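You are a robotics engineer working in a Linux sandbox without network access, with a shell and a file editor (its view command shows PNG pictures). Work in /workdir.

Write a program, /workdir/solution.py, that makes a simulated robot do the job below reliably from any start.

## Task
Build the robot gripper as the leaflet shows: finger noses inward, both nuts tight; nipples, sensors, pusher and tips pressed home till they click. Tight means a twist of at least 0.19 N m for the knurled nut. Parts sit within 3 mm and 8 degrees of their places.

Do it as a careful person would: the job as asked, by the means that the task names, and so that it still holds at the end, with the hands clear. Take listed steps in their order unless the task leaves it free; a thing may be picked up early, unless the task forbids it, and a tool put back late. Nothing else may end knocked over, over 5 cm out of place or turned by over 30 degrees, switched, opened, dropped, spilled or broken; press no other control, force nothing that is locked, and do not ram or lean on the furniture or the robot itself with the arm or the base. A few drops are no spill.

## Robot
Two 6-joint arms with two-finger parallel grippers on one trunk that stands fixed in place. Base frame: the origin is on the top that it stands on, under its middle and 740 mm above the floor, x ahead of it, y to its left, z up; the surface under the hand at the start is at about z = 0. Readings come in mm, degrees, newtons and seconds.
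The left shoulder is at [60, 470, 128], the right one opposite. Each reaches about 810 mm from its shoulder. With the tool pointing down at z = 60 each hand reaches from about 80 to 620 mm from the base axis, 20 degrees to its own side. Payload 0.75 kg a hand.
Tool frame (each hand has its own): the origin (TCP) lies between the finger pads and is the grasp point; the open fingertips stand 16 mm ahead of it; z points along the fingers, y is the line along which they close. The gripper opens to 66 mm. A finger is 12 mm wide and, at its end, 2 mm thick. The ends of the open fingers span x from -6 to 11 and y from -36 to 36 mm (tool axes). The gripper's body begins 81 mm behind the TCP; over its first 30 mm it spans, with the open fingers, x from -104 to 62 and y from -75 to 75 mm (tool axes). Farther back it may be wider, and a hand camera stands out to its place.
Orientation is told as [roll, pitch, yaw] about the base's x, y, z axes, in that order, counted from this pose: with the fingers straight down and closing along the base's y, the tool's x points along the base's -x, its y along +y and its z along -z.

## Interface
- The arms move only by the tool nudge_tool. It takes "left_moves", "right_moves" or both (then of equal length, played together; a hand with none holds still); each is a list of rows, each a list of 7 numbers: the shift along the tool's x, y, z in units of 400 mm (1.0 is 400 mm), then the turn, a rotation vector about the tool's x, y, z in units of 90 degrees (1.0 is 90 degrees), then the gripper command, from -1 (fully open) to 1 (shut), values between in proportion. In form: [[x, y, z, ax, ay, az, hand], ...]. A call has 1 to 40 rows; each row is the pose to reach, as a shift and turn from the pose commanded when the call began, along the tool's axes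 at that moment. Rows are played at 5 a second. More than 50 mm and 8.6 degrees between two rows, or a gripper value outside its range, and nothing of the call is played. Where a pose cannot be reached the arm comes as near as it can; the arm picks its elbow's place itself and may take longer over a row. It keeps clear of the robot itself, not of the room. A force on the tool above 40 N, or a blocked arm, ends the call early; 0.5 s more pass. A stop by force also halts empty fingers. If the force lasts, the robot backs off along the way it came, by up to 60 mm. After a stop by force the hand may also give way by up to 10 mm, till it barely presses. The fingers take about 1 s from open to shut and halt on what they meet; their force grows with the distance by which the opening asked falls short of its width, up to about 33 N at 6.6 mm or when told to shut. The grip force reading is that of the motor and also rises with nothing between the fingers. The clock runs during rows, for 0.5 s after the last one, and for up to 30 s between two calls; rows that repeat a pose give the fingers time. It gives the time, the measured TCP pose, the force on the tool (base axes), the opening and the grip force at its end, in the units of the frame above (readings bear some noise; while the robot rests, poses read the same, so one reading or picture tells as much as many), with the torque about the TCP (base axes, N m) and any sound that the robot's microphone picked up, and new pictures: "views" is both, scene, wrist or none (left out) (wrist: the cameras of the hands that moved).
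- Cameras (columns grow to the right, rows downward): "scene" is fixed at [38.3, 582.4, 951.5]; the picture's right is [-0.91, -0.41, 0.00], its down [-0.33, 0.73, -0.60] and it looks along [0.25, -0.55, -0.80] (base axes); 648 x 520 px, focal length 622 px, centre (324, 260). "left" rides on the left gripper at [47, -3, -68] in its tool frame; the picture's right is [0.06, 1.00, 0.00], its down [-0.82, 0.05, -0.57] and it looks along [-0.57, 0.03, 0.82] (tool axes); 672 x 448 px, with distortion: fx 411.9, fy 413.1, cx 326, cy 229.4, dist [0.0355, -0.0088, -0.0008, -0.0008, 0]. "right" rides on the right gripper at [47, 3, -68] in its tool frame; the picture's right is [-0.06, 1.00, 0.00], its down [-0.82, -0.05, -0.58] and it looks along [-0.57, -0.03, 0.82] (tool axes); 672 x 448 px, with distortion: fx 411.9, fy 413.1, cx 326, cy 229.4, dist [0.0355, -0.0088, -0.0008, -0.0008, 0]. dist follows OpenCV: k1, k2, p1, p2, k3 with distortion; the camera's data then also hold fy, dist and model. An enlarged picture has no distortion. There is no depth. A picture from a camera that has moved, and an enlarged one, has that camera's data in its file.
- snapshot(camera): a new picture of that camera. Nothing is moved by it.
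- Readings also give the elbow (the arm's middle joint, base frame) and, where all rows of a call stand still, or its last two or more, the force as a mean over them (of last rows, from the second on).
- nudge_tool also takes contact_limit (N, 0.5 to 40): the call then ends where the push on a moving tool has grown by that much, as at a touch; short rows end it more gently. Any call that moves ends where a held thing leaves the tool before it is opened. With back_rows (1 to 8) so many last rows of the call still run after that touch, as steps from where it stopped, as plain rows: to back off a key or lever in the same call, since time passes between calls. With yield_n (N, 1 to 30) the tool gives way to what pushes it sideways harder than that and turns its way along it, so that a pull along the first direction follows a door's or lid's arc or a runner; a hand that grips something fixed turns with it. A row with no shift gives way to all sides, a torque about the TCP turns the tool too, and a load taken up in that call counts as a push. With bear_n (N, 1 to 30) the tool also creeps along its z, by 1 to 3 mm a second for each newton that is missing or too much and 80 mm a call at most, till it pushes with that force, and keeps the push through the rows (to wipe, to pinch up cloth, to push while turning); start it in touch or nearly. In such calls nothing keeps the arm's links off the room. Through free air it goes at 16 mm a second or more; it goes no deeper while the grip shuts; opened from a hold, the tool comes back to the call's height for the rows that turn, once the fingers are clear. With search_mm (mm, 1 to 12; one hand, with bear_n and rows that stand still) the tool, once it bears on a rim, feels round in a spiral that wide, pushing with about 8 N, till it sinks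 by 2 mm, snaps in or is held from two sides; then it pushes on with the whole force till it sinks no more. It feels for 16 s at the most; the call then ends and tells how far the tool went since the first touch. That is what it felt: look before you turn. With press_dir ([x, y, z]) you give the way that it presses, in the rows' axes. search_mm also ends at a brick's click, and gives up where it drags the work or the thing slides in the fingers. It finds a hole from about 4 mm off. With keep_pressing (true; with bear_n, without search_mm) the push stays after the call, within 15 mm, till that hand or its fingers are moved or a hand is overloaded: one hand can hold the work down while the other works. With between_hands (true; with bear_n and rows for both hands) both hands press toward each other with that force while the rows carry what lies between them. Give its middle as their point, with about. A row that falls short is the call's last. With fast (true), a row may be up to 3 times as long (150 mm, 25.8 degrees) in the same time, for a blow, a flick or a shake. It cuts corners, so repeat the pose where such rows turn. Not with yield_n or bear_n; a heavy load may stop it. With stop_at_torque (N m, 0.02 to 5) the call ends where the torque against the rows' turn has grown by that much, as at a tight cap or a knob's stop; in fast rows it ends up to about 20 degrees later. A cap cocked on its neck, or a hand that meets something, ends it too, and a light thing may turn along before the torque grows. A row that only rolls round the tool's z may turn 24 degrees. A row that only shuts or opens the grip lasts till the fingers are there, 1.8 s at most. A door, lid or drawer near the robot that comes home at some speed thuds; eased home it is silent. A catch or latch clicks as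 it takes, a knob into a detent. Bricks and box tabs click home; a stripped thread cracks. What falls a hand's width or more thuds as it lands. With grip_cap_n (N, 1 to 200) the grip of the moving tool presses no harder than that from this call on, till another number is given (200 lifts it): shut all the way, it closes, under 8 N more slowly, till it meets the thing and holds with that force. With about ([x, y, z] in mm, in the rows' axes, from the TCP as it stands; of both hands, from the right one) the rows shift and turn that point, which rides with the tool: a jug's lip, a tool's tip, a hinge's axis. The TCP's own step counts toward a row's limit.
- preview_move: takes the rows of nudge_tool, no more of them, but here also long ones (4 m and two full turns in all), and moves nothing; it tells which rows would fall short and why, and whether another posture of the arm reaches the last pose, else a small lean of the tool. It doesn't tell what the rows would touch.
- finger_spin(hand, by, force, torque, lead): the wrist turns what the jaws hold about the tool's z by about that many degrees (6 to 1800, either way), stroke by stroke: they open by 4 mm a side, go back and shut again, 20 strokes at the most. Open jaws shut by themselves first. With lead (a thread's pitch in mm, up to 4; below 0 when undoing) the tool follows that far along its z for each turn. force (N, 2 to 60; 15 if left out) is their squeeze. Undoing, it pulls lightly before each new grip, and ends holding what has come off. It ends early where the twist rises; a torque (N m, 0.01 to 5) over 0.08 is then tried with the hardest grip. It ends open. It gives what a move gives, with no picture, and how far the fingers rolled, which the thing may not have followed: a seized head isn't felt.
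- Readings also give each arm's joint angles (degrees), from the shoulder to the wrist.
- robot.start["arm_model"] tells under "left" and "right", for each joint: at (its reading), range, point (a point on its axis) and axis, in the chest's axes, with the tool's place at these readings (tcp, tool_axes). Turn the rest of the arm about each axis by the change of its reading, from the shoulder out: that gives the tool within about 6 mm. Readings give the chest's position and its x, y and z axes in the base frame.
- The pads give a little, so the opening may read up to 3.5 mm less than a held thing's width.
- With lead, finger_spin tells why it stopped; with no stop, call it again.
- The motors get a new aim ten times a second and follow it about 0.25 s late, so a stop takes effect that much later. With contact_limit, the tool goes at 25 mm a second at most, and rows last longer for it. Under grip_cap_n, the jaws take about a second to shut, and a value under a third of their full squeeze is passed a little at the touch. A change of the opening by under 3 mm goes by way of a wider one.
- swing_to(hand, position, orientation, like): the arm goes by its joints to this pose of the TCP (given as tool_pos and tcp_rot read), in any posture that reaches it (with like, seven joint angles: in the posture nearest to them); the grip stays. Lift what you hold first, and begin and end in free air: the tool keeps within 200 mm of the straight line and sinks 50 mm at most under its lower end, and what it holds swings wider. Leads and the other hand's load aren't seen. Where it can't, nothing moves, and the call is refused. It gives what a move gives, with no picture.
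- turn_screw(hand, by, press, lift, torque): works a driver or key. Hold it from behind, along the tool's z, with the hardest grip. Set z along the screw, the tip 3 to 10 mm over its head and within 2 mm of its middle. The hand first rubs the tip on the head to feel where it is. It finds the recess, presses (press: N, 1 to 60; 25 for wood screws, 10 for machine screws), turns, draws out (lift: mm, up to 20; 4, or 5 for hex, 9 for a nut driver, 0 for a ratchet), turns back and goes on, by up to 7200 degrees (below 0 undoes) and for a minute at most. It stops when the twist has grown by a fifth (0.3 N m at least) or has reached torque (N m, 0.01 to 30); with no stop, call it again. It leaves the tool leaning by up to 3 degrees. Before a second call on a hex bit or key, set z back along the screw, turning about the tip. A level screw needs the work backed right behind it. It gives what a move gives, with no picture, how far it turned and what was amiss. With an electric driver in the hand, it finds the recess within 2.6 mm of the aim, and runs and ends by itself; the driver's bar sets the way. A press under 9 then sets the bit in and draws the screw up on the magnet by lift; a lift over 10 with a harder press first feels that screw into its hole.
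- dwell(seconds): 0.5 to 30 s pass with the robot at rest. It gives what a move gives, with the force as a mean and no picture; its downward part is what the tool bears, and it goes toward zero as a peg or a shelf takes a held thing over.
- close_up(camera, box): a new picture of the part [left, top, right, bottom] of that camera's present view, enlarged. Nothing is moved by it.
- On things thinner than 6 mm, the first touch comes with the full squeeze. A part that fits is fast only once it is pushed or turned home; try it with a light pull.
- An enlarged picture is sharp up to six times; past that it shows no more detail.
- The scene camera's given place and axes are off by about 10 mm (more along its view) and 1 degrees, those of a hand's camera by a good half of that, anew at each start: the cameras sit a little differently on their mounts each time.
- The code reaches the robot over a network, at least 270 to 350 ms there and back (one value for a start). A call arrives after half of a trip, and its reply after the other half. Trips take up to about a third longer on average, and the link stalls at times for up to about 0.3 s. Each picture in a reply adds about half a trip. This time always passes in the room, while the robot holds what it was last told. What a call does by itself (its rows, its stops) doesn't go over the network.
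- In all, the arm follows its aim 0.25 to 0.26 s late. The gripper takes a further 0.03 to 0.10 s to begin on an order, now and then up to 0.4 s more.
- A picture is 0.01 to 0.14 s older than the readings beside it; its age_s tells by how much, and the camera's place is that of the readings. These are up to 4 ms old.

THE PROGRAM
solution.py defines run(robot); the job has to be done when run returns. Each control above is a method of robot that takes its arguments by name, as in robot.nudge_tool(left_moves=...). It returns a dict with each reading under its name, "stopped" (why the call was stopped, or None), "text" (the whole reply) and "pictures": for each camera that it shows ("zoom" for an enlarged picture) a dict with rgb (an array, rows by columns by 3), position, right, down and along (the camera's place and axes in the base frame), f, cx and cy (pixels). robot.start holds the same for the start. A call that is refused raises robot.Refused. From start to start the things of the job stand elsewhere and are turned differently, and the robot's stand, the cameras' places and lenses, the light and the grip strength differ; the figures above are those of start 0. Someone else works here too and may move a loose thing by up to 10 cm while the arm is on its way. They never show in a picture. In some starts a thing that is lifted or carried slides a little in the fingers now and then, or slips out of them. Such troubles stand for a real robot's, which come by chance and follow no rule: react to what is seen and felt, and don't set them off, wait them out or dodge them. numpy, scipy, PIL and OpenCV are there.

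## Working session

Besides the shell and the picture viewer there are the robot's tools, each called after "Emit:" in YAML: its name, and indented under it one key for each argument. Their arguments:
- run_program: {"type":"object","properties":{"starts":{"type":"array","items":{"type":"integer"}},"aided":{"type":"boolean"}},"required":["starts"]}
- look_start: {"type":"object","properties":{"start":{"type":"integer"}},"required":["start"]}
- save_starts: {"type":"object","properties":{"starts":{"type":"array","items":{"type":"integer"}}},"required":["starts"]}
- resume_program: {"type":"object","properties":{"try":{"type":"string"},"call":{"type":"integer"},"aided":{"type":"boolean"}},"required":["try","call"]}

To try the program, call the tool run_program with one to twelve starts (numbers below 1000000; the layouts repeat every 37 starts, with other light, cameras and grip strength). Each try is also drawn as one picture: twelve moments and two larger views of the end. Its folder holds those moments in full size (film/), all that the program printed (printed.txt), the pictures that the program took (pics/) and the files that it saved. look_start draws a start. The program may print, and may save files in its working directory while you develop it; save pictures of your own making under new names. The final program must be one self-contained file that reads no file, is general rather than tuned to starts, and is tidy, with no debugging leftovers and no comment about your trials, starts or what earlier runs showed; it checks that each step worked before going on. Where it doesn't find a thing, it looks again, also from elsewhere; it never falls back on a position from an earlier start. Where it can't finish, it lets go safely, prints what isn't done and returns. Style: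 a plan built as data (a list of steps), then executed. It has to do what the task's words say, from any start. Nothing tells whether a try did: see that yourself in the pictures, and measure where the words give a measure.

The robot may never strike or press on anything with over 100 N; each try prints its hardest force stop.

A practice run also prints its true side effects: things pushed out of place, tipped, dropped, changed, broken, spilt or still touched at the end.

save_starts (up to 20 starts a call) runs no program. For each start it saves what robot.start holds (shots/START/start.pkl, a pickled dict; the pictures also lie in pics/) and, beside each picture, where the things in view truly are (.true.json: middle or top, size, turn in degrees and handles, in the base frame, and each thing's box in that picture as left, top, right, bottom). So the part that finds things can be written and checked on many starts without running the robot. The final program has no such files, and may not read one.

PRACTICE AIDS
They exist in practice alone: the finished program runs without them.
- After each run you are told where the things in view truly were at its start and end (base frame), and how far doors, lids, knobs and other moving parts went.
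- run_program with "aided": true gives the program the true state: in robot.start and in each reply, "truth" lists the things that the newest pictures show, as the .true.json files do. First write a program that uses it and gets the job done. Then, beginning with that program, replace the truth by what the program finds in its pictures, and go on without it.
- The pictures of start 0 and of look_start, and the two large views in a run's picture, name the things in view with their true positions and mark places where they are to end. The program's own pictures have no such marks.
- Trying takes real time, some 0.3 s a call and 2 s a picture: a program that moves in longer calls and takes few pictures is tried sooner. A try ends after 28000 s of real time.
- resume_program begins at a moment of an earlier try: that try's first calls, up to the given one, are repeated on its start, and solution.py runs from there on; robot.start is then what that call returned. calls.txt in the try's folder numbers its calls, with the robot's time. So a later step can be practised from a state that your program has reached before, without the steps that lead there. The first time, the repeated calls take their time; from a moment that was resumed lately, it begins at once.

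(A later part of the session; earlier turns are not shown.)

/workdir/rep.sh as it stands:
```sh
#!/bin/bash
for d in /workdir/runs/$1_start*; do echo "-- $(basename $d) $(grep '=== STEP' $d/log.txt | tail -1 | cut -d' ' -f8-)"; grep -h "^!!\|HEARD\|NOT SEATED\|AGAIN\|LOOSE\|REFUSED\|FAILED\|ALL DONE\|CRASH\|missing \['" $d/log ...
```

Emit:
run_program:
  starts: [23,38,40,42,43,47,48,52,53,55]
  aided: true

```text
start 23: the program ran to its end; ended at 1456 s after 741 calls; force stops 0; side effects: none; picture: runs/056_start23/film.png
truly, at the start (base frame, mm): gripper flange middle [351.0, -86.0, 37.0], turned 171.0 degrees; dowel pin middle [433.0, -452.0, 15.0], turned 120.0 degrees; orange cushion ring middle [384.0, -192.0, 5.0], turned 149.0 degrees; yellow housing middle [161.0, 171.0, 12.0], turned -177.0 degrees; piston middle [106.0, -148.0, 24.0], turned 147.0 degrees; blue guide plate middle [312.0, 276.0, 7.0], turned 97.0 degrees; jaw slide middle [446.0, -220.0, 18.0], turned -126.0 degrees; jaw slide middle [12.0, -295.0, 18.0], turned -80.0 degrees; black cover plate middle [393.0, 172.0, 5.0], turned -94.0 degrees; gripper finger middle [284.0, 90.0, 24.0], turned 42.0 degrees; gripper finger middle [349.0, -280.0, 24.0], turned -113.0 degrees; brass hose nipple middle [156.0, -239.0, 17.0], turned -175.0 degrees; brass hose nipple middle [219.0, -53.0, 17.0], turned 26.0 degrees; green sensor middle [257.0, -415.0, 18.0], turned 36.0 degrees; green sensor middle [213.0, -126.0, 18.0], turned -135.0 degrees; knurled nut middle [396.0, -329.0, 9.0], turned -96.0 degrees
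truly, at the end (base frame, mm): gripper flange middle [347.0, -91.0, 37.0], turned 171.0 degrees; yellow housing middle [343.0, -113.0, 26.0], turned -9.0 degrees; blue guide plate middle [342.0, -112.0, 45.0], turned -9.0 degrees; black cover plate middle [344.0, -112.0, 56.0], turned 171.0 degrees; gripper finger middle [315.0, -107.0, 86.0], turned -10.0 degrees; gripper finger middle [371.0, -116.0, 86.0], turned 170.0 degrees; brass hose nipple middle [331.0, -56.0, 21.0], turned 170.0 degrees; brass hose nipple middle [373.0, -63.0, 21.0], turned 111.0 degrees; green sensor middle [290.0, -49.0, 22.0], turned 83.0 degrees; green sensor middle [414.0, -69.0, 22.0], turned -114.0 degrees; knurled nut middle [416.0, -125.0, 70.0], turned -76.0 degrees; knurled nut middle [270.0, -101.0, 70.0], turned -103.0 degrees; white pusher middle [343.0, -113.0, 72.0], turned -37.0 degrees; red finger tip middle [364.0, -115.0, 112.0], turned 125.0 degrees; red finger tip middle [322.0, -108.0, 112.0], turned -74.0 degrees; pin holder middle [240.0, -245.0, 8.0], turned -90.0 degrees
tighten nut: twist of 0.34 N m
tighten nut: twist of 0.35 N m

start 38: the program ran to its end; ended at 1908 s after 991 calls; force stops 0; side effects: none; picture: runs/056_start38/film.png
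truly, at the start (base frame, mm): gripper flange middle [364.0, 141.0, 37.0], turned -81.0 degrees; dowel pin middle [224.0, -345.0, 15.0], turned 19.0 degrees; dowel pin middle [507.0, -287.0, 15.0], turned -9.0 degrees; orange cushion ring middle [468.0, 14.0, 5.0], turned 8.0 degrees; yellow housing middle [181.0, 148.0, 12.0], turned 92.0 degrees; piston middle [149.0, -13.0, 24.0], turned -124.0 degrees; blue guide plate middle [400.0, 382.0, 7.0], turned 85.0 degrees; jaw slide middle [449.0, -67.0, 18.0], turned -15.0 degrees; jaw slide middle [309.0, 7.0, 18.0], turned 31.0 degrees; black cover plate middle [233.0, 342.0, 5.0], turned -163.0 degrees; gripper finger middle [339.0, -202.0, 24.0], turned 5.0 degrees; gripper finger middle [468.0, 160.0, 24.0], turned -161.0 degrees; brass hose nipple middle [580.0, -210.0, 17.0], turned -66.0 degrees; brass hose nipple middle [186.0, -143.0, 17.0], turned -65.0 degrees; green sensor middle [554.0, -116.0, 18.0], turned -51.0 degrees; green sensor middle [255.0, 102.0, 18.0], turned 158.0 degrees
truly, at the end (base frame, mm): gripper flange middle [358.0, 145.0, 37.0], turned -81.0 degrees; yellow housing middle [379.0, 149.0, 26.0], turned 99.0 degrees; blue guide plate middle [380.0, 149.0, 45.0], turned 99.0 degrees; jaw slide middle [384.0, 116.0, 60.0], turned 99.0 degrees; black cover plate middle [380.0, 148.0, 56.0], turned 99.0 degrees; gripper finger middle [384.0, 121.0, 86.0], turned 98.0 degrees; gripper finger middle [375.0, 177.0, 86.0], turned -83.0 degrees; brass hose nipple middle [330.0, 119.0, 21.0], turned 160.0 degrees; brass hose nipple middle [324.0, 161.0, 21.0], turned -152.0 degrees; green sensor middle [337.0, 78.0, 22.0], turned -26.0 degrees; green sensor middle [317.0, 202.0,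 22.0], turned -165.0 degrees; knurled nut middle [392.0, 75.0, 70.0], turned -20.0 degrees; white pusher middle [380.0, 149.0, 72.0], turned -18.0 degrees; red finger tip middle [383.0, 128.0, 112.0], turned 59.0 degrees; red finger tip middle [376.0, 170.0, 113.0], turned 171.0 degrees; pin holder middle [290.0, -95.0, 8.0], turned -90.0 degrees
mount nipple: the nipple is not where it was
tighten nut: twist of 0.34 N m
tighten nut: twist of 0.33 N m

start 40: the program ran to its end; ended at 1683 s after 795 calls; force stops 0; side effects: none; picture: runs/056_start40/film.png
truly, at the start (base frame, mm): gripper flange middle [338.0, 98.0, 37.0], turned -101.0 degrees; dowel pin middle [193.0, -287.0, 15.0], turned 100.0 degrees; dowel pin middle [560.0, -278.0, 15.0], turned 158.0 degrees; orange cushion ring middle [313.0, -296.0, 5.0], turned 159.0 degrees; yellow housing middle [92.0, 256.0, 12.0], turned 169.0 degrees; piston middle [382.0, -138.0, 24.0], turned 13.0 degrees; blue guide plate middle [289.0, 323.0, 7.0], turned 86.0 degrees; jaw slide middle [240.0, 87.0, 18.0], turned 80.0 degrees; jaw slide middle [464.0, -176.0, 18.0], turned 101.0 degrees; black cover plate middle [426.0, 364.0, 5.0], turned -99.0 degrees; gripper finger middle [275.0, -212.0, 24.0], turned -148.0 degrees; gripper finger middle [445.0, 131.0, 24.0], turned -149.0 degrees; brass hose nipple middle [163.0, 44.0, 17.0], turned -178.0 degrees; brass hose nipple middle [462.0, 203.0, 17.0], turned -16.0 degrees; green sensor middle [146.0, -268.0, 18.0], turned -71.0 degrees; green sensor middle [506.0, -202.0, 18.0], turned -112.0 degrees
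truly, at the end (base frame, mm): gripper flange middle [332.0, 104.0, 37.0], turned -101.0 degrees; yellow housing middle [353.0, 100.0, 26.0], turned 79.0 degrees; blue guide plate middle [353.0, 100.0, 45.0], turned 79.0 degrees; jaw slide middle [359.0, 132.0, 60.0], turned 79.0 degrees; black cover plate middle [354.0, 99.0, 56.0], turned -101.0 degrees; gripper finger middle [349.0, 73.0, 86.0], turned 80.0 degrees; gripper finger middle [358.0, 128.0, 86.0], turned -102.0 degrees; brass hose nipple middle [305.0, 130.0, 21.0], turned -161.0 degrees; brass hose nipple middle [297.0, 89.0, 21.0], turned 19.0 degrees; green sensor middle [289.0, 48.0, 22.0], turned -97.0 degrees; green sensor middle [313.0, 171.0, 22.0], turned 12.0 degrees; knurled nut middle [340.0, 27.0, 70.0], turned 53.0 degrees; knurled nut middle [368.0, 172.0, 70.0], turned 54.0 degrees; white pusher middle [354.0, 100.0, 72.0], turned 25.0 degrees; red finger tip middle [357.0, 120.0, 112.0], turned -51.0 degrees; red finger tip middle [350.0, 80.0, 112.0], turned -30.0 degrees
tighten nut: twist of 0.40 N m
tighten nut: twist of 0.34 N m

start 42: the program ran to its end; ended at 1533 s after 797 calls; force stops 0; side effects: none; picture: runs/056_start42/film.png
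truly, at the start (base frame, mm): gripper flange middle [195.0, 63.0, 37.0], turned 137.0 degrees; dowel pin middle [412.0, -204.0, 15.0], turned 148.0 degrees; dowel pin middle [367.0, 124.0, 15.0], turned -136.0 degrees; orange cushion ring middle [352.0, -282.0, 5.0], turned 155.0 degrees; yellow housing middle [21.0, 262.0, 12.0], turned 154.0 degrees; piston middle [400.0, -118.0, 24.0], turned -25.0 degrees; blue guide plate middle [237.0, 270.0, 7.0], turned -104.0 degrees; jaw slide middle [409.0, -266.0, 18.0], turned -61.0 degrees; jaw slide middle [300.0, -259.0, 18.0], turned -68.0 degrees; black cover plate middle [397.0, 380.0, 5.0], turned -75.0 degrees; gripper finger middle [143.0, -87.0, 24.0], turned -139.0 degrees; gripper finger middle [372.0, -10.0, 24.0], turned -58.0 degrees; brass hose nipple middle [429.0, -345.0, 17.0], turned -19.0 degrees; brass hose nipple middle [167.0, -359.0, 17.0], turned -22.0 degrees; green sensor middle [127.0, -270.0, 18.0], turned -140.0 degrees; green sensor middle [358.0, 50.0, 18.0], turned 93.0 degrees
truly, at the end (base frame, mm): gripper flange middle [193.0, 66.0, 37.0], turned 133.0 degrees; yellow housing middle [178.0, 51.0, 26.0], turned 133.0 degrees; blue guide plate middle [178.0, 51.0, 45.0], turned -46.0 degrees; jaw slide middle [154.0, 75.0, 60.0], turned -47.0 degrees; jaw slide middle [201.0, 27.0, 60.0], turned -47.0 degrees; black cover plate middle [177.0, 50.0, 56.0], turned -47.0 degrees; gripper finger middle [198.0, 30.0, 86.0], turned 133.0 degrees; gripper finger middle [157.0, 72.0, 86.0], turned -47.0 degrees; brass hose nipple middle [202.0, 103.0, 21.0], turned -47.0 degrees; brass hose nipple middle [231.0, 73.0, 21.0], turned -166.0 degrees; green sensor middle [173.0, 134.0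, 22.0], turned 157.0 degrees; green sensor middle [260.0, 42.0, 22.0], turned 59.0 degrees; knurled nut middle [126.0, 104.0, 70.0], turned 160.0 degrees; knurled nut middle [228.0, -3.0, 70.0], turned -28.0 degrees; white pusher middle [177.0, 51.0, 72.0], turned 173.0 degrees; red finger tip middle [162.0, 66.0, 112.0], turned 19.0 degrees
mount slide: the part slipped out of the fingers
mount cover: the part slipped out of the fingers
tighten nut: twist of 0.35 N m
tighten nut: twist of 0.34 N m

start 43: the program ran to its end; ended at 1684 s after 889 calls; force stops 0; side effects: none; picture: runs/056_start43/film.png
truly, at the start (base frame, mm): gripper flange middle [309.0, 82.0, 37.0], turned -17.0 degrees; dowel pin middle [489.0, -115.0, 15.0], turned -143.0 degrees; dowel pin middle [365.0, -82.0, 15.0], turned -104.0 degrees; orange cushion ring middle [140.0, -310.0, 5.0], turned -83.0 degrees; yellow housing middle [43.0, 278.0, 12.0], turned 44.0 degrees; piston middle [153.0, 46.0, 24.0], turned -102.0 degrees; blue guide plate middle [341.0, 445.0, 7.0], turned 118.0 degrees; jaw slide middle [245.0, -427.0, 18.0], turned 9.0 degrees; jaw slide middle [364.0, -30.0, 18.0], turned 11.0 degrees; black cover plate middle [347.0, 234.0, 5.0], turned 152.0 degrees; gripper finger middle [160.0, -229.0, 24.0], turned -148.0 degrees; gripper finger middle [583.0, -145.0, 24.0], turned 119.0 degrees; brass hose nipple middle [205.0, -300.0, 17.0], turned 136.0 degrees; brass hose nipple middle [451.0, 97.0, 17.0], turned -21.0 degrees; green sensor middle [339.0, -137.0, 18.0], turned 169.0 degrees; green sensor middle [303.0, -43.0, 18.0], turned 160.0 degrees
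truly, at the end (base frame, mm): gripper flange middle [303.0, 98.0, 37.0], turned -17.0 degrees; yellow housing middle [309.0, 119.0, 26.0], turned 163.0 degrees; blue guide plate middle [309.0, 119.0, 45.0], turned 163.0 degrees; jaw slide middle [341.0, 110.0, 60.0], turned 162.0 degrees; jaw slide middle [277.0, 130.0, 60.0], turned -17.0 degrees; black cover plate middle [309.0, 119.0, 56.0], turned 163.0 degrees; gripper finger middle [281.0, 128.0, 86.0], turned -17.0 degrees; gripper finger middle [336.0, 112.0, 86.0], turned 162.0 degrees; brass hose nipple middle [313.0, 61.0, 21.0], turned 104.0 degrees; brass hose nipple middle [273.0, 73.0, 21.0], turned 102.0 degrees; green sensor middle [353.0, 48.0, 22.0], turned 135.0 degrees; green sensor middle [233.0, 86.0, 22.0], turned 175.0 degrees; knurled nut middle [380.0, 96.0, 70.0], turned -176.0 degrees; knurled nut middle [239.0, 141.0, 70.0], turned -97.0 degrees; white pusher middle [308.0, 120.0, 72.0], turned -179.0 degrees; red finger tip middle [288.0, 126.0, 112.0], turned -116.0 degrees
mount nut: the nut is not where it was
tighten nut: twist of 0.39 N m
tighten nut: twist of 0.37 N m

start 47: the program ran to its end; ended at 1567 s after 940 calls; force stops 0; side effects: none; picture: runs/056_start47/film.png
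truly, at the start (base frame, mm): gripper flange middle [197.0, 44.0, 37.0], turned -12.0 degrees; dowel pin middle [343.0, -1.0, 15.0], turned -135.0 degrees; dowel pin middle [171.0, -109.0, 15.0], turned 28.0 degrees; orange cushion ring middle [424.0, -469.0, 5.0], turned -104.0 degrees; yellow housing middle [428.0, -71.0, 12.0], turned 87.0 degrees; piston middle [422.0, -341.0, 24.0], turned 30.0 degrees; blue guide plate middle [55.0, 291.0, 7.0], turned -159.0 degrees; jaw slide middle [376.0, -209.0, 18.0], turned 82.0 degrees; jaw slide middle [248.0, -355.0, 18.0], turned -116.0 degrees; black cover plate middle [277.0, 299.0, 5.0], turned -60.0 degrees; gripper finger middle [184.0, -313.0, 24.0], turned 93.0 degrees; gripper finger middle [165.0, -248.0, 24.0], turned 120.0 degrees; brass hose nipple middle [120.0, -57.0, 17.0], turned -111.0 degrees; brass hose nipple middle [363.0, -414.0, 17.0], turned 5.0 degrees; green sensor middle [75.0, -349.0, 18.0], turned -53.0 degrees; green sensor middle [526.0, -293.0, 18.0], turned 173.0 degrees
truly, at the end (base frame, mm): gripper flange middle [196.0, 49.0, 37.0], turned -12.0 degrees; yellow housing middle [200.0, 70.0, 26.0], turned 168.0 degrees; piston middle [200.0, 70.0, 48.0], turned 93.0 degrees; blue guide plate middle [200.0, 70.0, 45.0], turned -12.0 degrees; jaw slide middle [168.0, 77.0, 60.0], turned 168.0 degrees; jaw slide middle [232.0, 63.0, 60.0], turned -13.0 degrees; black cover plate middle [200.0, 70.0, 56.0], turned -12.0 degrees; gripper finger middle [228.0, 65.0, 86.0], turned 167.0 degrees; gripper finger middle [173.0, 76.0, 86.0], turned -12.0 degrees; brass hose nipple middle [169.0, 22.0, 21.0], turned -12.0 degrees; brass hose nipple middle [210.0, 13.0, 21.0], turned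 48.0 degrees; green sensor middle [128.0, 30.0, 22.0], turned 6.0 degrees; green sensor middle [251.0, 4.0, 22.0], turned -129.0 degrees; knurled nut middle [128.0, 85.0, 70.0], turned -142.0 degrees; knurled nut middle [273.0, 55.0, 70.0], turned 80.0 degrees; white pusher middle [200.0, 70.0, 72.0], turned 20.0 degrees
tighten nut: twist of 0.37 N m
tighten nut: twist of 0.36 N m

start 48: the program ran to its end; ended at 2130 s after 1201 calls; force stops 0; side effects: none; picture: runs/056_start48/film.png
truly, at the start (base frame, mm): gripper flange middle [347.0, 121.0, 37.0], turned -90.0 degrees; dowel pin middle [427.0, -65.0, 15.0], turned -158.0 degrees; orange cushion ring middle [304.0, -250.0, 5.0], turned -43.0 degrees; yellow housing middle [149.0, 255.0, 12.0], turned -117.0 degrees; piston middle [366.0, -195.0, 24.0], turned -180.0 degrees; blue guide plate middle [355.0, 364.0, 7.0], turned -96.0 degrees; jaw slide middle [237.0, 86.0, 18.0], turned -104.0 degrees; jaw slide middle [259.0, -369.0, 18.0], turned 91.0 degrees; black cover plate middle [452.0, 226.0, 5.0], turned -79.0 degrees; gripper finger middle [188.0, -159.0, 24.0], turned -127.0 degrees; gripper finger middle [585.0, -256.0, 24.0], turned 168.0 degrees; brass hose nipple middle [359.0, -295.0, 17.0], turned 122.0 degrees; brass hose nipple middle [104.0, -203.0, 17.0], turned 159.0 degrees; green sensor middle [271.0, 202.0, 18.0], turned 168.0 degrees; green sensor middle [431.0, 30.0, 18.0], turned -98.0 degrees; knurled nut middle [254.0, -268.0, 9.0], turned 16.0 degrees
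truly, at the end (base frame, mm): gripper flange middle [341.0, 127.0, 37.0], turned -90.0 degrees; yellow housing middle [362.0, 128.0, 26.0], turned -90.0 degrees; piston middle [362.0, 128.0, 48.0], turned -88.0 degrees; blue guide plate middle [363.0, 128.0, 45.0], turned -89.0 degrees; jaw slide middle [362.0, 161.0, 60.0], turned -90.0 degrees; black cover plate middle [362.0, 127.0, 56.0], turned 90.0 degrees; gripper finger middle [362.0, 157.0, 86.0], turned -90.0 degrees; gripper finger middle [363.0, 100.0, 86.0], turned 90.0 degrees; brass hose nipple middle [309.0, 106.0, 21.0], turned 150.0 degrees; brass hose nipple middle [308.0, 148.0, 21.0], turned 151.0 degrees; green sensor middle [308.0, 190.0, 22.0], turned 138.0 degrees; green sensor middle [309.0, 64.0, 22.0], turned -95.0 degrees; knurled nut middle [363.0, 53.0, 70.0], turned -100.0 degrees; knurled nut middle [362.0, 201.0, 70.0], turned 74.0 degrees; white pusher middle [362.0, 128.0, 72.0], turned -83.0 degrees; red finger tip middle [362.0, 149.0, 112.0], turned -150.0 degrees
mount slide: the part slipped out of the fingers
tighten nut: twist of 0.29 N m
tighten nut: twist of 0.33 N m

start 52: the program ran to its end; ended at 1542 s after 832 calls; force stops 0; side effects: none; picture: runs/056_start52/film.png
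truly, at the start (base frame, mm): gripper flange middle [243.0, 39.0, 37.0], turned 6.0 degrees; dowel pin middle [399.0, -420.0, 15.0], turned 108.0 degrees; dowel pin middle [314.0, -54.0, 15.0], turned -37.0 degrees; orange cushion ring middle [455.0, -374.0, 5.0], turned 171.0 degrees; yellow housing middle [171.0, 306.0, 12.0], turned -152.0 degrees; piston middle [210.0, -295.0, 24.0], turned 129.0 degrees; blue guide plate middle [317.0, 286.0, 7.0], turned -99.0 degrees; jaw slide middle [433.0, -23.0, 18.0], turned -81.0 degrees; jaw slide middle [285.0, -260.0, 18.0], turned -105.0 degrees; black cover plate middle [424.0, 197.0, 5.0], turned 68.0 degrees; gripper finger middle [473.0, -303.0, 24.0], turned 72.0 degrees; gripper finger middle [425.0, 72.0, 24.0], turned -79.0 degrees; brass hose nipple middle [361.0, -97.0, 17.0], turned -85.0 degrees; brass hose nipple middle [217.0, 129.0, 17.0], turned 40.0 degrees; green sensor middle [378.0, -273.0, 18.0], turned 115.0 degrees; green sensor middle [315.0, 136.0, 18.0], turned -118.0 degrees
truly, at the end (base frame, mm): gripper flange middle [238.0, 51.0, 37.0], turned 10.0 degrees; yellow housing middle [233.0, 73.0, 26.0], turned -170.0 degrees; blue guide plate middle [233.0, 72.0, 45.0], turned 11.0 degrees; jaw slide middle [200.0, 67.0, 60.0], turned 11.0 degrees; jaw slide middle [265.0, 78.0, 60.0], turned 11.0 degrees; black cover plate middle [233.0, 73.0, 56.0], turned -170.0 degrees; gripper finger middle [260.0, 77.0, 86.0], turned -169.0 degrees; gripper finger middle [205.0, 67.0, 86.0], turned 10.0 degrees; brass hose nipple middle [264.0, 23.0, 21.0], turned -50.0 degrees; brass hose nipple middle [223.0, 16.0, 21.0], turned 69.0 degrees; green sensor middle [306.0, 31.0, 22.0],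 turned 165.0 degrees; green sensor middle [182.0, 8.0, 22.0], turned -102.0 degrees; knurled nut middle [307.0, 86.0, 70.0], turned 47.0 degrees; knurled nut middle [161.0, 59.0, 70.0], turned -59.0 degrees; white pusher middle [233.0, 73.0, 72.0], turned 176.0 degrees; red finger tip middle [253.0, 76.0, 112.0], turned -117.0 degrees
tighten nut: twist of 0.29 N m
tighten nut: twist of 0.28 N m

start 53: the program ran to its end; ended at 995 s after 845 calls; force stops 0; side effects: none; picture: runs/056_start53/film.png
truly, at the start (base frame, mm): gripper flange middle [255.0, 161.0, 37.0], turned 111.0 degrees; dowel pin middle [422.0, -250.0, 15.0], turned 99.0 degrees; orange cushion ring middle [458.0, -129.0, 5.0], turned 138.0 degrees; yellow housing middle [447.0, 98.0, 12.0], turned -86.0 degrees; piston middle [378.0, 20.0, 24.0], turned -145.0 degrees; blue guide plate middle [280.0, 437.0, 7.0], turned -124.0 degrees; jaw slide middle [327.0, -196.0, 18.0], turned -154.0 degrees; jaw slide middle [145.0, -149.0, 18.0], turned 133.0 degrees; black cover plate middle [411.0, 372.0, 5.0], turned 87.0 degrees; gripper finger middle [438.0, -76.0, 24.0], turned -152.0 degrees; gripper finger middle [536.0, -160.0, 24.0], turned 85.0 degrees; brass hose nipple middle [250.0, -334.0, 17.0], turned 124.0 degrees; brass hose nipple middle [323.0, -6.0, 17.0], turned -81.0 degrees; green sensor middle [246.0, -245.0, 18.0], turned 0.0 degrees; green sensor middle [403.0, -28.0, 18.0], turned 126.0 degrees; knurled nut middle [319.0, -247.0, 9.0], turned 10.0 degrees
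truly, at the end (base frame, mm): gripper flange middle [255.0, 161.0, 37.0], turned 111.0 degrees; dowel pin middle [250.0, 114.0, 18.0], turned 60.0 degrees; orange cushion ring middle [234.0, 153.0, 19.0], turned 97.0 degrees; yellow housing middle [503.0, 17.0, 12.0], turned -83.0 degrees; piston middle [378.0, 20.0, 24.0], turned -145.0 degrees; blue guide plate middle [280.0, 437.0, 7.0], turned -124.0 degrees; jaw slide middle [327.0, -196.0, 18.0], turned -154.0 degrees; jaw slide middle [145.0, -149.0, 18.0], turned 133.0 degrees; black cover plate middle [411.0, 372.0, 5.0], turned 87.0 degrees; gripper finger middle [438.0, -76.0, 24.0], turned -152.0 degrees; gripper finger middle [536.0, -160.0, 24.0], turned 85.0 degrees; brass hose nipple middle [277.0, 192.0, 21.0], turned -128.0 degrees; brass hose nipple middle [292.0, 153.0, 21.0], turned -8.0 degrees; green sensor middle [262.0, 232.0, 22.0], turned -19.0 degrees; green sensor middle [308.0, 114.0, 22.0], turned 67.0 degrees; knurled nut middle [319.0, -247.0, 9.0], turned 10.0 degrees
mount housing: the housing is not where it was
mount housing: no housing is there to be taken
mount housing: no housing is there to be taken
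mount housing: no housing is there to be taken
mount housing: no housing is there to be taken
mount housing: no housing is there to be taken
mount housing: no housing is there to be taken
mount housing: no housing is there to be taken
mount housing: no housing is there to be taken
mount housing: no housing is there to be taken
mount housing: no housing is there to be taken
mount housing: no housing is there to be taken
mount housing: no housing is there to be taken
mount housing: no housing is there to be taken

start 55: the program ran to its end; ended at 1779 s after 895 calls; force stops 0; side effects: none; picture: runs/056_start55/film.png
truly, at the start (base frame, mm): gripper flange middle [303.0, -1.0, 37.0], turned -93.0 degrees; dowel pin middle [613.0, -380.0, 15.0], turned -152.0 degrees; dowel pin middle [189.0, -151.0, 15.0], turned 9.0 degrees; orange cushion ring middle [122.0, -71.0, 5.0], turned -88.0 degrees; yellow housing middle [488.0, 393.0, 12.0], turned -139.0 degrees; piston middle [248.0, -427.0, 24.0], turned 80.0 degrees; blue guide plate middle [351.0, 208.0, 7.0], turned -64.0 degrees; jaw slide middle [202.0, 119.0, 18.0], turned -140.0 degrees; jaw slide middle [414.0, -233.0, 18.0], turned -2.0 degrees; black cover plate middle [470.0, 155.0, 5.0], turned 96.0 degrees; gripper finger middle [629.0, -315.0, 24.0], turned 159.0 degrees; gripper finger middle [472.0, -136.0, 24.0], turned 140.0 degrees; brass hose nipple middle [387.0, -110.0, 17.0], turned 53.0 degrees; brass hose nipple middle [327.0, -404.0, 17.0], turned -3.0 degrees; green sensor middle [549.0, -280.0, 18.0], turned -99.0 degrees; green sensor middle [395.0, 75.0, 18.0], turned 44.0 degrees
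truly, at the end (base frame, mm): gripper flange middle [268.0, 17.0, 37.0], turned -80.0 degrees; yellow housing middle [289.0, 21.0, 26.0], turned -80.0 degrees; blue guide plate middle [289.0, 21.0, 45.0], turned 100.0 degrees; jaw slide middle [284.0, 53.0, 60.0], turned -80.0 degrees; black cover plate middle [289.0, 21.0, 56.0], turned 100.0 degrees; gripper finger middle [294.0, -7.0, 86.0], turned 99.0 degrees; gripper finger middle [285.0, 49.0, 86.0], turned -80.0 degrees; brass hose nipple middle [233.0, 32.0, 21.0], turned 99.0 degrees; brass hose nipple middle [240.0, -9.0, 21.0], turned 39.0 degrees; green sensor middle [247.0, -50.0, 22.0], turned -142.0 degrees; green sensor middle [226.0, 74.0, 22.0], turned 65.0 degrees; knurled nut middle [302.0, -52.0, 70.0], turned 157.0 degrees; knurled nut middle [277.0, 94.0, 70.0], turned -93.0 degrees; white pusher middle [289.0, 21.0, 72.0], turned -8.0 degrees; red finger tip middle [286.0, 42.0, 112.0], turned 94.0 degrees; red finger tip middle [293.0, 0.0, 112.0], turned -158.0 degrees
mount ring: the fingers missed the ring
mount cover: the cover is not where it was
tighten nut: stopped in row 9 (left hand): the held thing left the tool; the commanded pose is now the measured one
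tighten nut: stopped in row 10 (left hand): the held thing left the tool; the commanded pose is now the measured one
tighten nut: stopped in row 8 (left hand): the held thing left the tool; the commanded pose is now the measured one
tighten nut: stopped in row 15 (left hand): the held thing left the tool; the commanded pose is now the measured one
tighten nut: stopped in row 13 (left hand): the held thing left the tool; the commanded pose is now the measured one
tighten nut: stopped in row 8 (left hand): the held thing left the tool; the commanded pose is now the measured one
tighten nut: twist of 0.30 N m
tighten nut: twist of 0.32 N m
```

```bash
cd /workdir; ./rep.sh 056 120 12
```

```text
-- 056_start23 call 717 t 1402.2
NOT SEATED [-1.09 1.06 7.43]
ALL DONE []
-- 056_start38 call 958 t 1829.3
!! 154 the nipple is not where it was [223.23 -24.19 72.5 ] 302.4
NOT SEATED [ 1.47 -1.28 6.18]
ALL DONE []
-- 056_start40 call 770 t 1626.9
ALL DONE []
-- 056_start42 call 775 t 1481.6
!! 391 the part slipped out of the fingers [ 311.33 -256.4 72.53] 665.7
!! 448 the part slipped out of the fingers [409.07 378.11 58.87] 789.4
ALL DONE []
-- 056_start43 call 864 t 1629.1
!! 519 the nut is not where it was [ 497.63 -275.69 63.72] 934.0
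ALL DONE []
-- 056_start47 call 917 t 1518.5
NOT SEATED [-1.03 2.99 7.22]
ALL DONE []
-- 056_start48 call 1177 t 2077.2
!! 579 the part slipped out of the fingers [ 256.36 -365.34 69.88] 886.6
NOT SEATED [ 0.93 -1.49 8.03]
ALL DONE []
-- 056_start52 call 809 t 1493.2
ALL DONE []
-- 056_start53 call 803 t 940.1
!! 314 the housing is not where it was [444.02 93.28 66.14] 563.0
!! 355 no housing is there to be taken [352.82 141.82 234.66] 577.6
!! 395 no housing is there to be taken [404.73 230.19 234.05] 606.1
!! 435 no housing is there to be taken [298.34 124.72 233.66] 635.2
!! 475 no housing is there to be taken [256.77 43.26 233.72] 665.0
!! 516 no housing is there to be taken [258.23 -42.55 234.58] 700.3
!! 557 no housing is there to be taken [258.37 44.06 234.2 ] 734.2
!! 598 no housing is there to be taken [258.63 -42.25 234.28] 768.8
!! 639 no housing is there to be taken [258.48 43.45 234.12] 804.0
!! 680 no housing is there to be taken [258.33 -42.96 234.18] 837.6
!! 721 no housing is there to be taken [258.77 43.75 233.62] 871.6
!! 762 no housing is there to be taken [258.41 -43.34 234.59] 906.2
-- 056_start55 call 871 t 1724.4
!! 149 the fingers missed the ring [128.63 -67.65 17.55] 308.9
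!! 333 the cover is not where it was [474.28 159.41 58.05] 677.8
!! 467 stopped in row 9 (left hand): the held thing left the tool; the commanded pose is now the measured one [327.87 75
!! 486 stopped in row 10 (left hand): the held thing left the tool; the commanded pose is now the measured one [300.64 7
!! 505 stopped in row 8 (left hand): the held thing left the tool; the commanded pose is now the measured one [295.14 98
!! 524 stopped in row 15 (left hand): the held thing left the tool; the commanded pose is now the measured one [286.24 1
!! 543 stopped in row 13 (left hand): the held thing left the tool; the commanded pose is now the measured one [281.49 1
!! 562 stopped in row 8 (left hand): the held thing left the tool; the commanded pose is now the measured one [263.1 106
ALL DONE []
```

```bash
cd /workdir && ls && wc -l src/*
```

```text
an1.py
an10.py
an11.py
an12.py
an13.py
an14.py
an15.py
an16.py
an17.py
an18.py
an19.py
an2.py
an20.py
an21.py
an22.py
an23.py
an24.py
an25.py
an26.py
an3.py
an4.py
an5.py
an6.py
an7.py
an8.py
an9.py
dev.py
dry.py
ed.py
fin.py
final.py
final_run.py
firsts.pkl
full.py
log2.txt
mc.py
mk.sh
mont.py
nut.py
nutang.py
pics
pics.py
q.py
rep.sh
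resurvey.py
runs
sf2.py
shapefit.py
shots
simjob.py
solution.py
src
src_old1
src_old2
src_old3
src_old4
start0
stats.py
sv.py
synth.py
t.py
   273 src/a_geom.py
    94 src/b_parts.py
   247 src/c_view.py
   127 src/d_kin.py
   368 src/e_world.py
   212 src/f_arm.py
    37 src/g_survey.py
   246 src/h_plan.py
   613 src/i_job.py
    76 src/x2.py
  2293 total
```

```bash
cd /workdir && cat src/h_plan.py
```

```text
# ---------------------------------------------------------------- choosing grasps

PINCH = np.array([2.5, 0.0, 11.5])  # where the pads meet a part, in the tool's frame
HOVER = 40.0
EASY_REACH = 555.0  # how far from its shoulder a hand can work upright
SLIGHT_LEANS = (0, 10, 20)
ALL_LEANS = (0, 12, -12, 24, -24, 35, -35, 44, -44, 50)


@dataclass(frozen=True)
class Hold:
    """Where a part may be pinched: a point, the width there and the ways the camera may face."""
    point: tuple
    width: float
    yaws: tuple = tuple(range(0, 360, 15))
    cost: float = 0.0


HOLDS = {
    "sensor": [Hold((0, 0, 21), 14)],
    "nipple": [Hold((0, 0, 18.5), 14.9, tuple(range(0, 360, 60))),
               Hold((0, 0, 18.5), 17.2, tuple(range(30, 360, 60)), 4.0)],
    "ring": [Hold((0, 0, 6), 26)],
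    "pin": [Hold((0, 0, 21.5), 8)],
    "housing": [Hold((0, 0, 16), 46, (0, 180))],
    "piston": [Hold((0, 0, 22), 12)],
    "guide": [Hold((0, 0, 8), 46, (0, 180))],
    "slide": [Hold((0, 0, 19), 14, (0, 90, 180, 270))],
    "cover": [Hold((0, 0, 5.8), 46, (0, 180))],
    "pusher": [Hold((0, 0, 8.5), 18)],
    "nut": [Hold((0, 0, 12), 26)],
    "finger": [Hold((0, 0, 24), 24, (0, 180)), Hold((4.35, 0, 35), 32.7, (90, 270), 0.5)],
    "tip": [Hold((0, 0, 12), 16)],
}


@cache
def hand_shape(opening):
    """All of the hand that may touch something: fingers, camera, body and wrist."""
    shape = Shape()
    for blade in jaws_shape(opening).solids[::2]:
        shape.solid(blade)
    for side in (1, -1):
        shape.prism(rectangle(50, 38, 0, side * (opening / 2 + 27)), -81, -27)
    shape.prism(rectangle(44, 44, 48), -115, -54)
    shape.prism(rectangle(84, 154), -150, -78)
    shape.prism(rectangle(70, 54, -71), -145, -84)
    return shape.prism(rectangle(110, 110), -260, -150)


def clearance(tool):
    """How high the lowest corner of the hand is over the table."""
    return apply(tool, hand_shape(0).corners)[:, 2].min()


@dataclass
class Carry:
    """One move of a part: the arm, the tool's pose in the part's frame, and how the part is left."""
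    arm: Arm
    grasp: np.ndarray
    width: float
    goal: Thing
    cost: float

    def claims(self, thing):
        """The room that this carry of the thing needs."""
        hand = hand_shape(self.width + 14)
        return [self.goal] + [Thing("hand", end.body @ self.grasp, hand) for end in (thing, self.goal)]


def cheapest(carries):
    return min(filter(None, carries), key=lambda carry: carry.cost, default=None)


def alike(thing):
    """The thing in each turn in which it looks and works the same."""
    step = SYMMETRY.get(thing.kind, 15) if abs(thing.body[2, 2]) > 0.99 else 360
    return [replace(thing, place=thing.place @ flat_pose(0, 0, 0, yaw)) for yaw in range(0, 360, step)]


def grasps(thing, holds, leans):
    """(Tool pose in the part's frame, width, cost) of each way to take it with level jaws."""
    for hold, lean in itertools.product(holds, leans):
        for yaw in hold.yaws:
            across = thing.body[:3, :3] @ turn((0, 0, yaw))[:, 1]
            rotation = tool_rotation(np.degrees(np.arctan2(-across[0], across[1])), lean)
            tool = pose(apply(thing.body, hold.point), rotation) @ pose(-PINCH)
            rise = max(thing.place[2, 3] + 1.0 - clearance(tool), 0)
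            if abs(across[2]) < 0.05 and rise < 4:
                yield inverse(thing.body) @ shifted(tool, UP * rise), hold.width, hold.cost + abs(lean) / 12


def more_upright(thing):
    """The shapes in which a tipped part may be let go so that it ends nearer to upright."""
    upright, down = SHAPES[thing.kind], -thing.shape.rest[2, :3]
    shapes = [shape for shape in rests(thing.kind) if lean_of(shape.rest) < lean_of(thing.body) - 40]
    if down[2] < 0.99:
        side = unit(down * (1, 1, 0))
        foot = upright.corners[upright.corners[:, 2] < 0.5] - upright.centre_of_mass
        slant = 0.5 * np.arctan2((foot @ side).max(), upright.centre_of_mass[2])
        shapes.append(tipped(upright, side * np.sin(slant) - UP * np.cos(slant)))
    return sorted(shapes, key=lambda shape: lean_of(shape.rest))


def dragged(thing, point, shift):
    """The thing after it has been drawn over the table by one of its points."""
    place, step = thing.place, shift / 10
    for _ in range(10):
        lever = place[:3, :3] @ point * (1, 1, 0)
        yaw = np.cross(lever, step)[2] / (lever @ lever + 0.6 * thing.shape.radius ** 2) / RAD
        place = shifted(place @ flat_pose(*point, yaw) @ pose(-point), step)
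    return replace(thing, place=place)


class Planner:
    """Weighs the ways to move one thing among the others."""

    def __init__(self, table, thing, ignored=(), claims=()):
        self.thing = thing
        self.obstacles = [other for other in (*table.everything, *claims) if other not in (thing, *ignored)]
        self.failed_grasps = table.failed_grasps
        self.landmarks = np.array([fixture.spot for fixture in table.fixtures])
        self.known, self.asked = {}, {}

    def strain(self, arm, tool, opening, lift=HOVER):
        """How awkward the pose is; infinite where the arm cannot go there and that much higher."""
        key = arm.side, opening, lift, (tool.round(2) + 0.0).tobytes()
            self.known[key] = np.inf
            joints = arm.chain.joints(tool)
            if joints[2] > JOINT_LOW[2] and abs(joints[3]) < JOINT_HIGH[3] + 10 and clearance(tool) > 0:
                margin = min(arm.margin(tool), arm.margin(shifted(tool, UP * lift)))
                gap = gap_between(hand_shape(opening), tool, self.obstacles) if margin > 0 else 0
                if gap > 1.5:
                    stretch = max(62 - joints[2], 0)
                    failures = sum(length(twist_between(tool, failed)) < 20 for failed in self.failed_grasps)
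                    self.known[key] = (15 / (margin + 4) + 8 / gap + stretch / 5 + abs(joints[5]) / 300
                                       + arm.crowding(tool) ** 2 / 600 + 4 * failures)

    def is_allowed(self, arm, tool):
        """Whether the robot lets the hand come down to this pose."""
        key = arm.side, (tool.round(2) + 0.0).tobytes()
        if key not in self.asked:
            self.asked[key] = not any(arm.is_held_off(arm.raised(tool, height)) for height in (0, 20, 45, 75))
        return self.asked[key]

    def carry(self, arm, thing, goals, lift=HOVER, leans=ALL_LEANS, holds=None):
        """The easiest carry of the thing to one of the goals, or None."""
        best = Carry(arm, None, 0, None, np.inf)
        for grasp, width, cost in grasps(thing, holds or HOLDS[thing.kind], leans):
            start = cost + self.strain(arm, thing.body @ grasp, width + 14) if cost < best.cost - 1 else np.inf
            for goal in goals if start < best.cost - 0.5 else []:
                total = start + self.strain(arm, goal.body @ grasp, width + 8, lift)
                if total < best.cost and all(self.is_allowed(arm, end.body @ grasp) for end in (thing, goal)):
                    best = Carry(arm, grasp, width, goal, total)
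        return best if best.goal else None

    def free_spots(self, giver, taker):
        """Bare spots that suit both arms, the best first; the table is sure to reach as far as its fixtures."""
        low, high = self.landmarks.min(0) + 50, self.landmarks.max(0) - 50
        grid = np.array([(x, y, 5.0) for x in np.arange(low[0], high[0], 12) for y in np.arange(low[1], high[1], 12)])
        inside = np.minimum(grid[:, :2] - low, high - grid[:, :2]).min(1)
        room = np.min([other.distances(grid) for other in self.obstacles] + [inside + 90], 0)
        outline = self.thing.shape.corners[:, :2]
        far_giver, far_taker = (length(grid[:, :2] - arm.chain.shoulder[:2]) for arm in (giver, taker))
        wanted = length(outline).max() + (45 if self.thing.body[2, 2] > 0.99 else 150)
        score = (np.minimum(room, wanted) - 0.5 * np.maximum(far_taker - 520, 0)
                 - 0.2 * np.maximum(far_giver - 540, 0) - 0.02 * length(grid[:, :2] - self.thing.spot)
                 - 0.5 * np.maximum(170 - length(grid[:, :2]), 0))
        usable = (far_taker < 580) & (far_giver < 660) & (np.minimum(far_giver, far_taker) > 280)
        usable &= room > outline.max(0).min() + 14
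        for _ in range(10):
            if usable.any():
                spot = grid[np.where(usable, score, -np.inf).argmax()]
                usable &= length(grid - spot) > 40
                yield spot[:2]

    def turned(self, spot, shape, step=30, room=14):
        """The thing in this shape at the spot, in each turn that makes a difference and has room."""
        span = SYMMETRY.get(self.thing.kind, 1) if abs(shape.rest[2, 2]) > 0.99 else 360
        stops = [Thing(self.thing.kind, flat_pose(*spot, 0, yaw), shape) for yaw in range(0, span, step)]
        return [stop for stop in stops if gap_between(shape, stop.place, self.obstacles) > room]

    def relay(self, giver, taker, onward):
        """The giver's carry to a spot from where the taker can go on; onward(taker, thing) plans that."""
        found = []
        if length(self.thing.spot - giver.chain.shoulder[:2]) < 740:
            for spot in self.free_spots(giver, taker):
                for stop in self.turned(spot, self.thing.shape):
                    second = onward(taker, stop)
                    first = second and self.carry(giver, self.thing, alike(stop))
                    if first:
                        found.append(replace(first, cost=first.cost + second.cost + 1))
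                if len({tuple(carry.goal.spot) for carry in found}) >= 3:
                    break
        return cheapest(found)

    def first_carry(self, arms, takers, onward, easy):
        """The carry that `onward` plans if it is easy; else the better of it and a way by another spot."""
        direct = cheapest(onward(arm, self.thing) for arm in takers)
        if direct and direct.cost < easy:
            return direct
        return cheapest([direct] + [self.relay(giver, taker, onward) for giver in arms for taker in takers])

    def toward_seat(self, arms, seats, lift):
        def onward(arm, thing):
            return self.carry(arm, thing, seats, lift, SLIGHT_LEANS)

        takers = [arm for arm in arms if length(seats[0].spot - arm.chain.shoulder[:2]) < 640]
        return self.first_carry(arms, takers, onward, 6)

    def toward_upright(self, arms):
        shapes = more_upright(self.thing)
        spots = {arm: list(self.free_spots(arm, arm))[:4] for arm in arms}

        def onward(arm, thing):
            for shape in shapes:
                goals = [goal for spot in spots[arm] for stop in self.turned(spot, shape, 15) for goal in alike(stop)]
                carry = self.carry(arm, thing, goals)
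                if carry:
                    return replace(carry, cost=carry.cost + lean_of(shape.rest) / 10)
            return None

        return self.first_carry(arms, arms, onward, 25)

    def aside(self, arms):
        """The easiest carry to a bare spot."""
        return cheapest(self.carry(arm, self.thing, alike(stop)) for arm in arms
                        for spot in list(self.free_spots(arm, arm))[:3] for stop in self.turned(spot, self.thing.shape))

    def toward_reach(self, arms, stud):
        """The least drag of the thing by its stud that brings this stud into easy reach."""
        found = []
        for arm, slant in itertools.product(arms, range(-45, 46, 15)):
            way = (arm.chain.shoulder - apply(self.thing.place, stud)) * (1, 1, 0)
            shift = turn((0, 0, slant)) @ unit(way) * (length(way) - EASY_REACH + 10) / np.cos(slant * RAD)
            goal = dragged(self.thing, stud, shift)
            twist = twist_between(self.thing.place, goal.place)
            upset = max(length(twist[:3]) / 40, length(twist[3:]) / 27)
            if upset < 1.5 and gap_between(goal.shape, goal.place, self.obstacles) > 12:
                carry = self.carry(arm, self.thing, [goal], holds=[Hold(tuple(stud), 5.8)])
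                found.append(carry and replace(carry, cost=carry.cost + 20 * upset))
        return cheapest(found)
```

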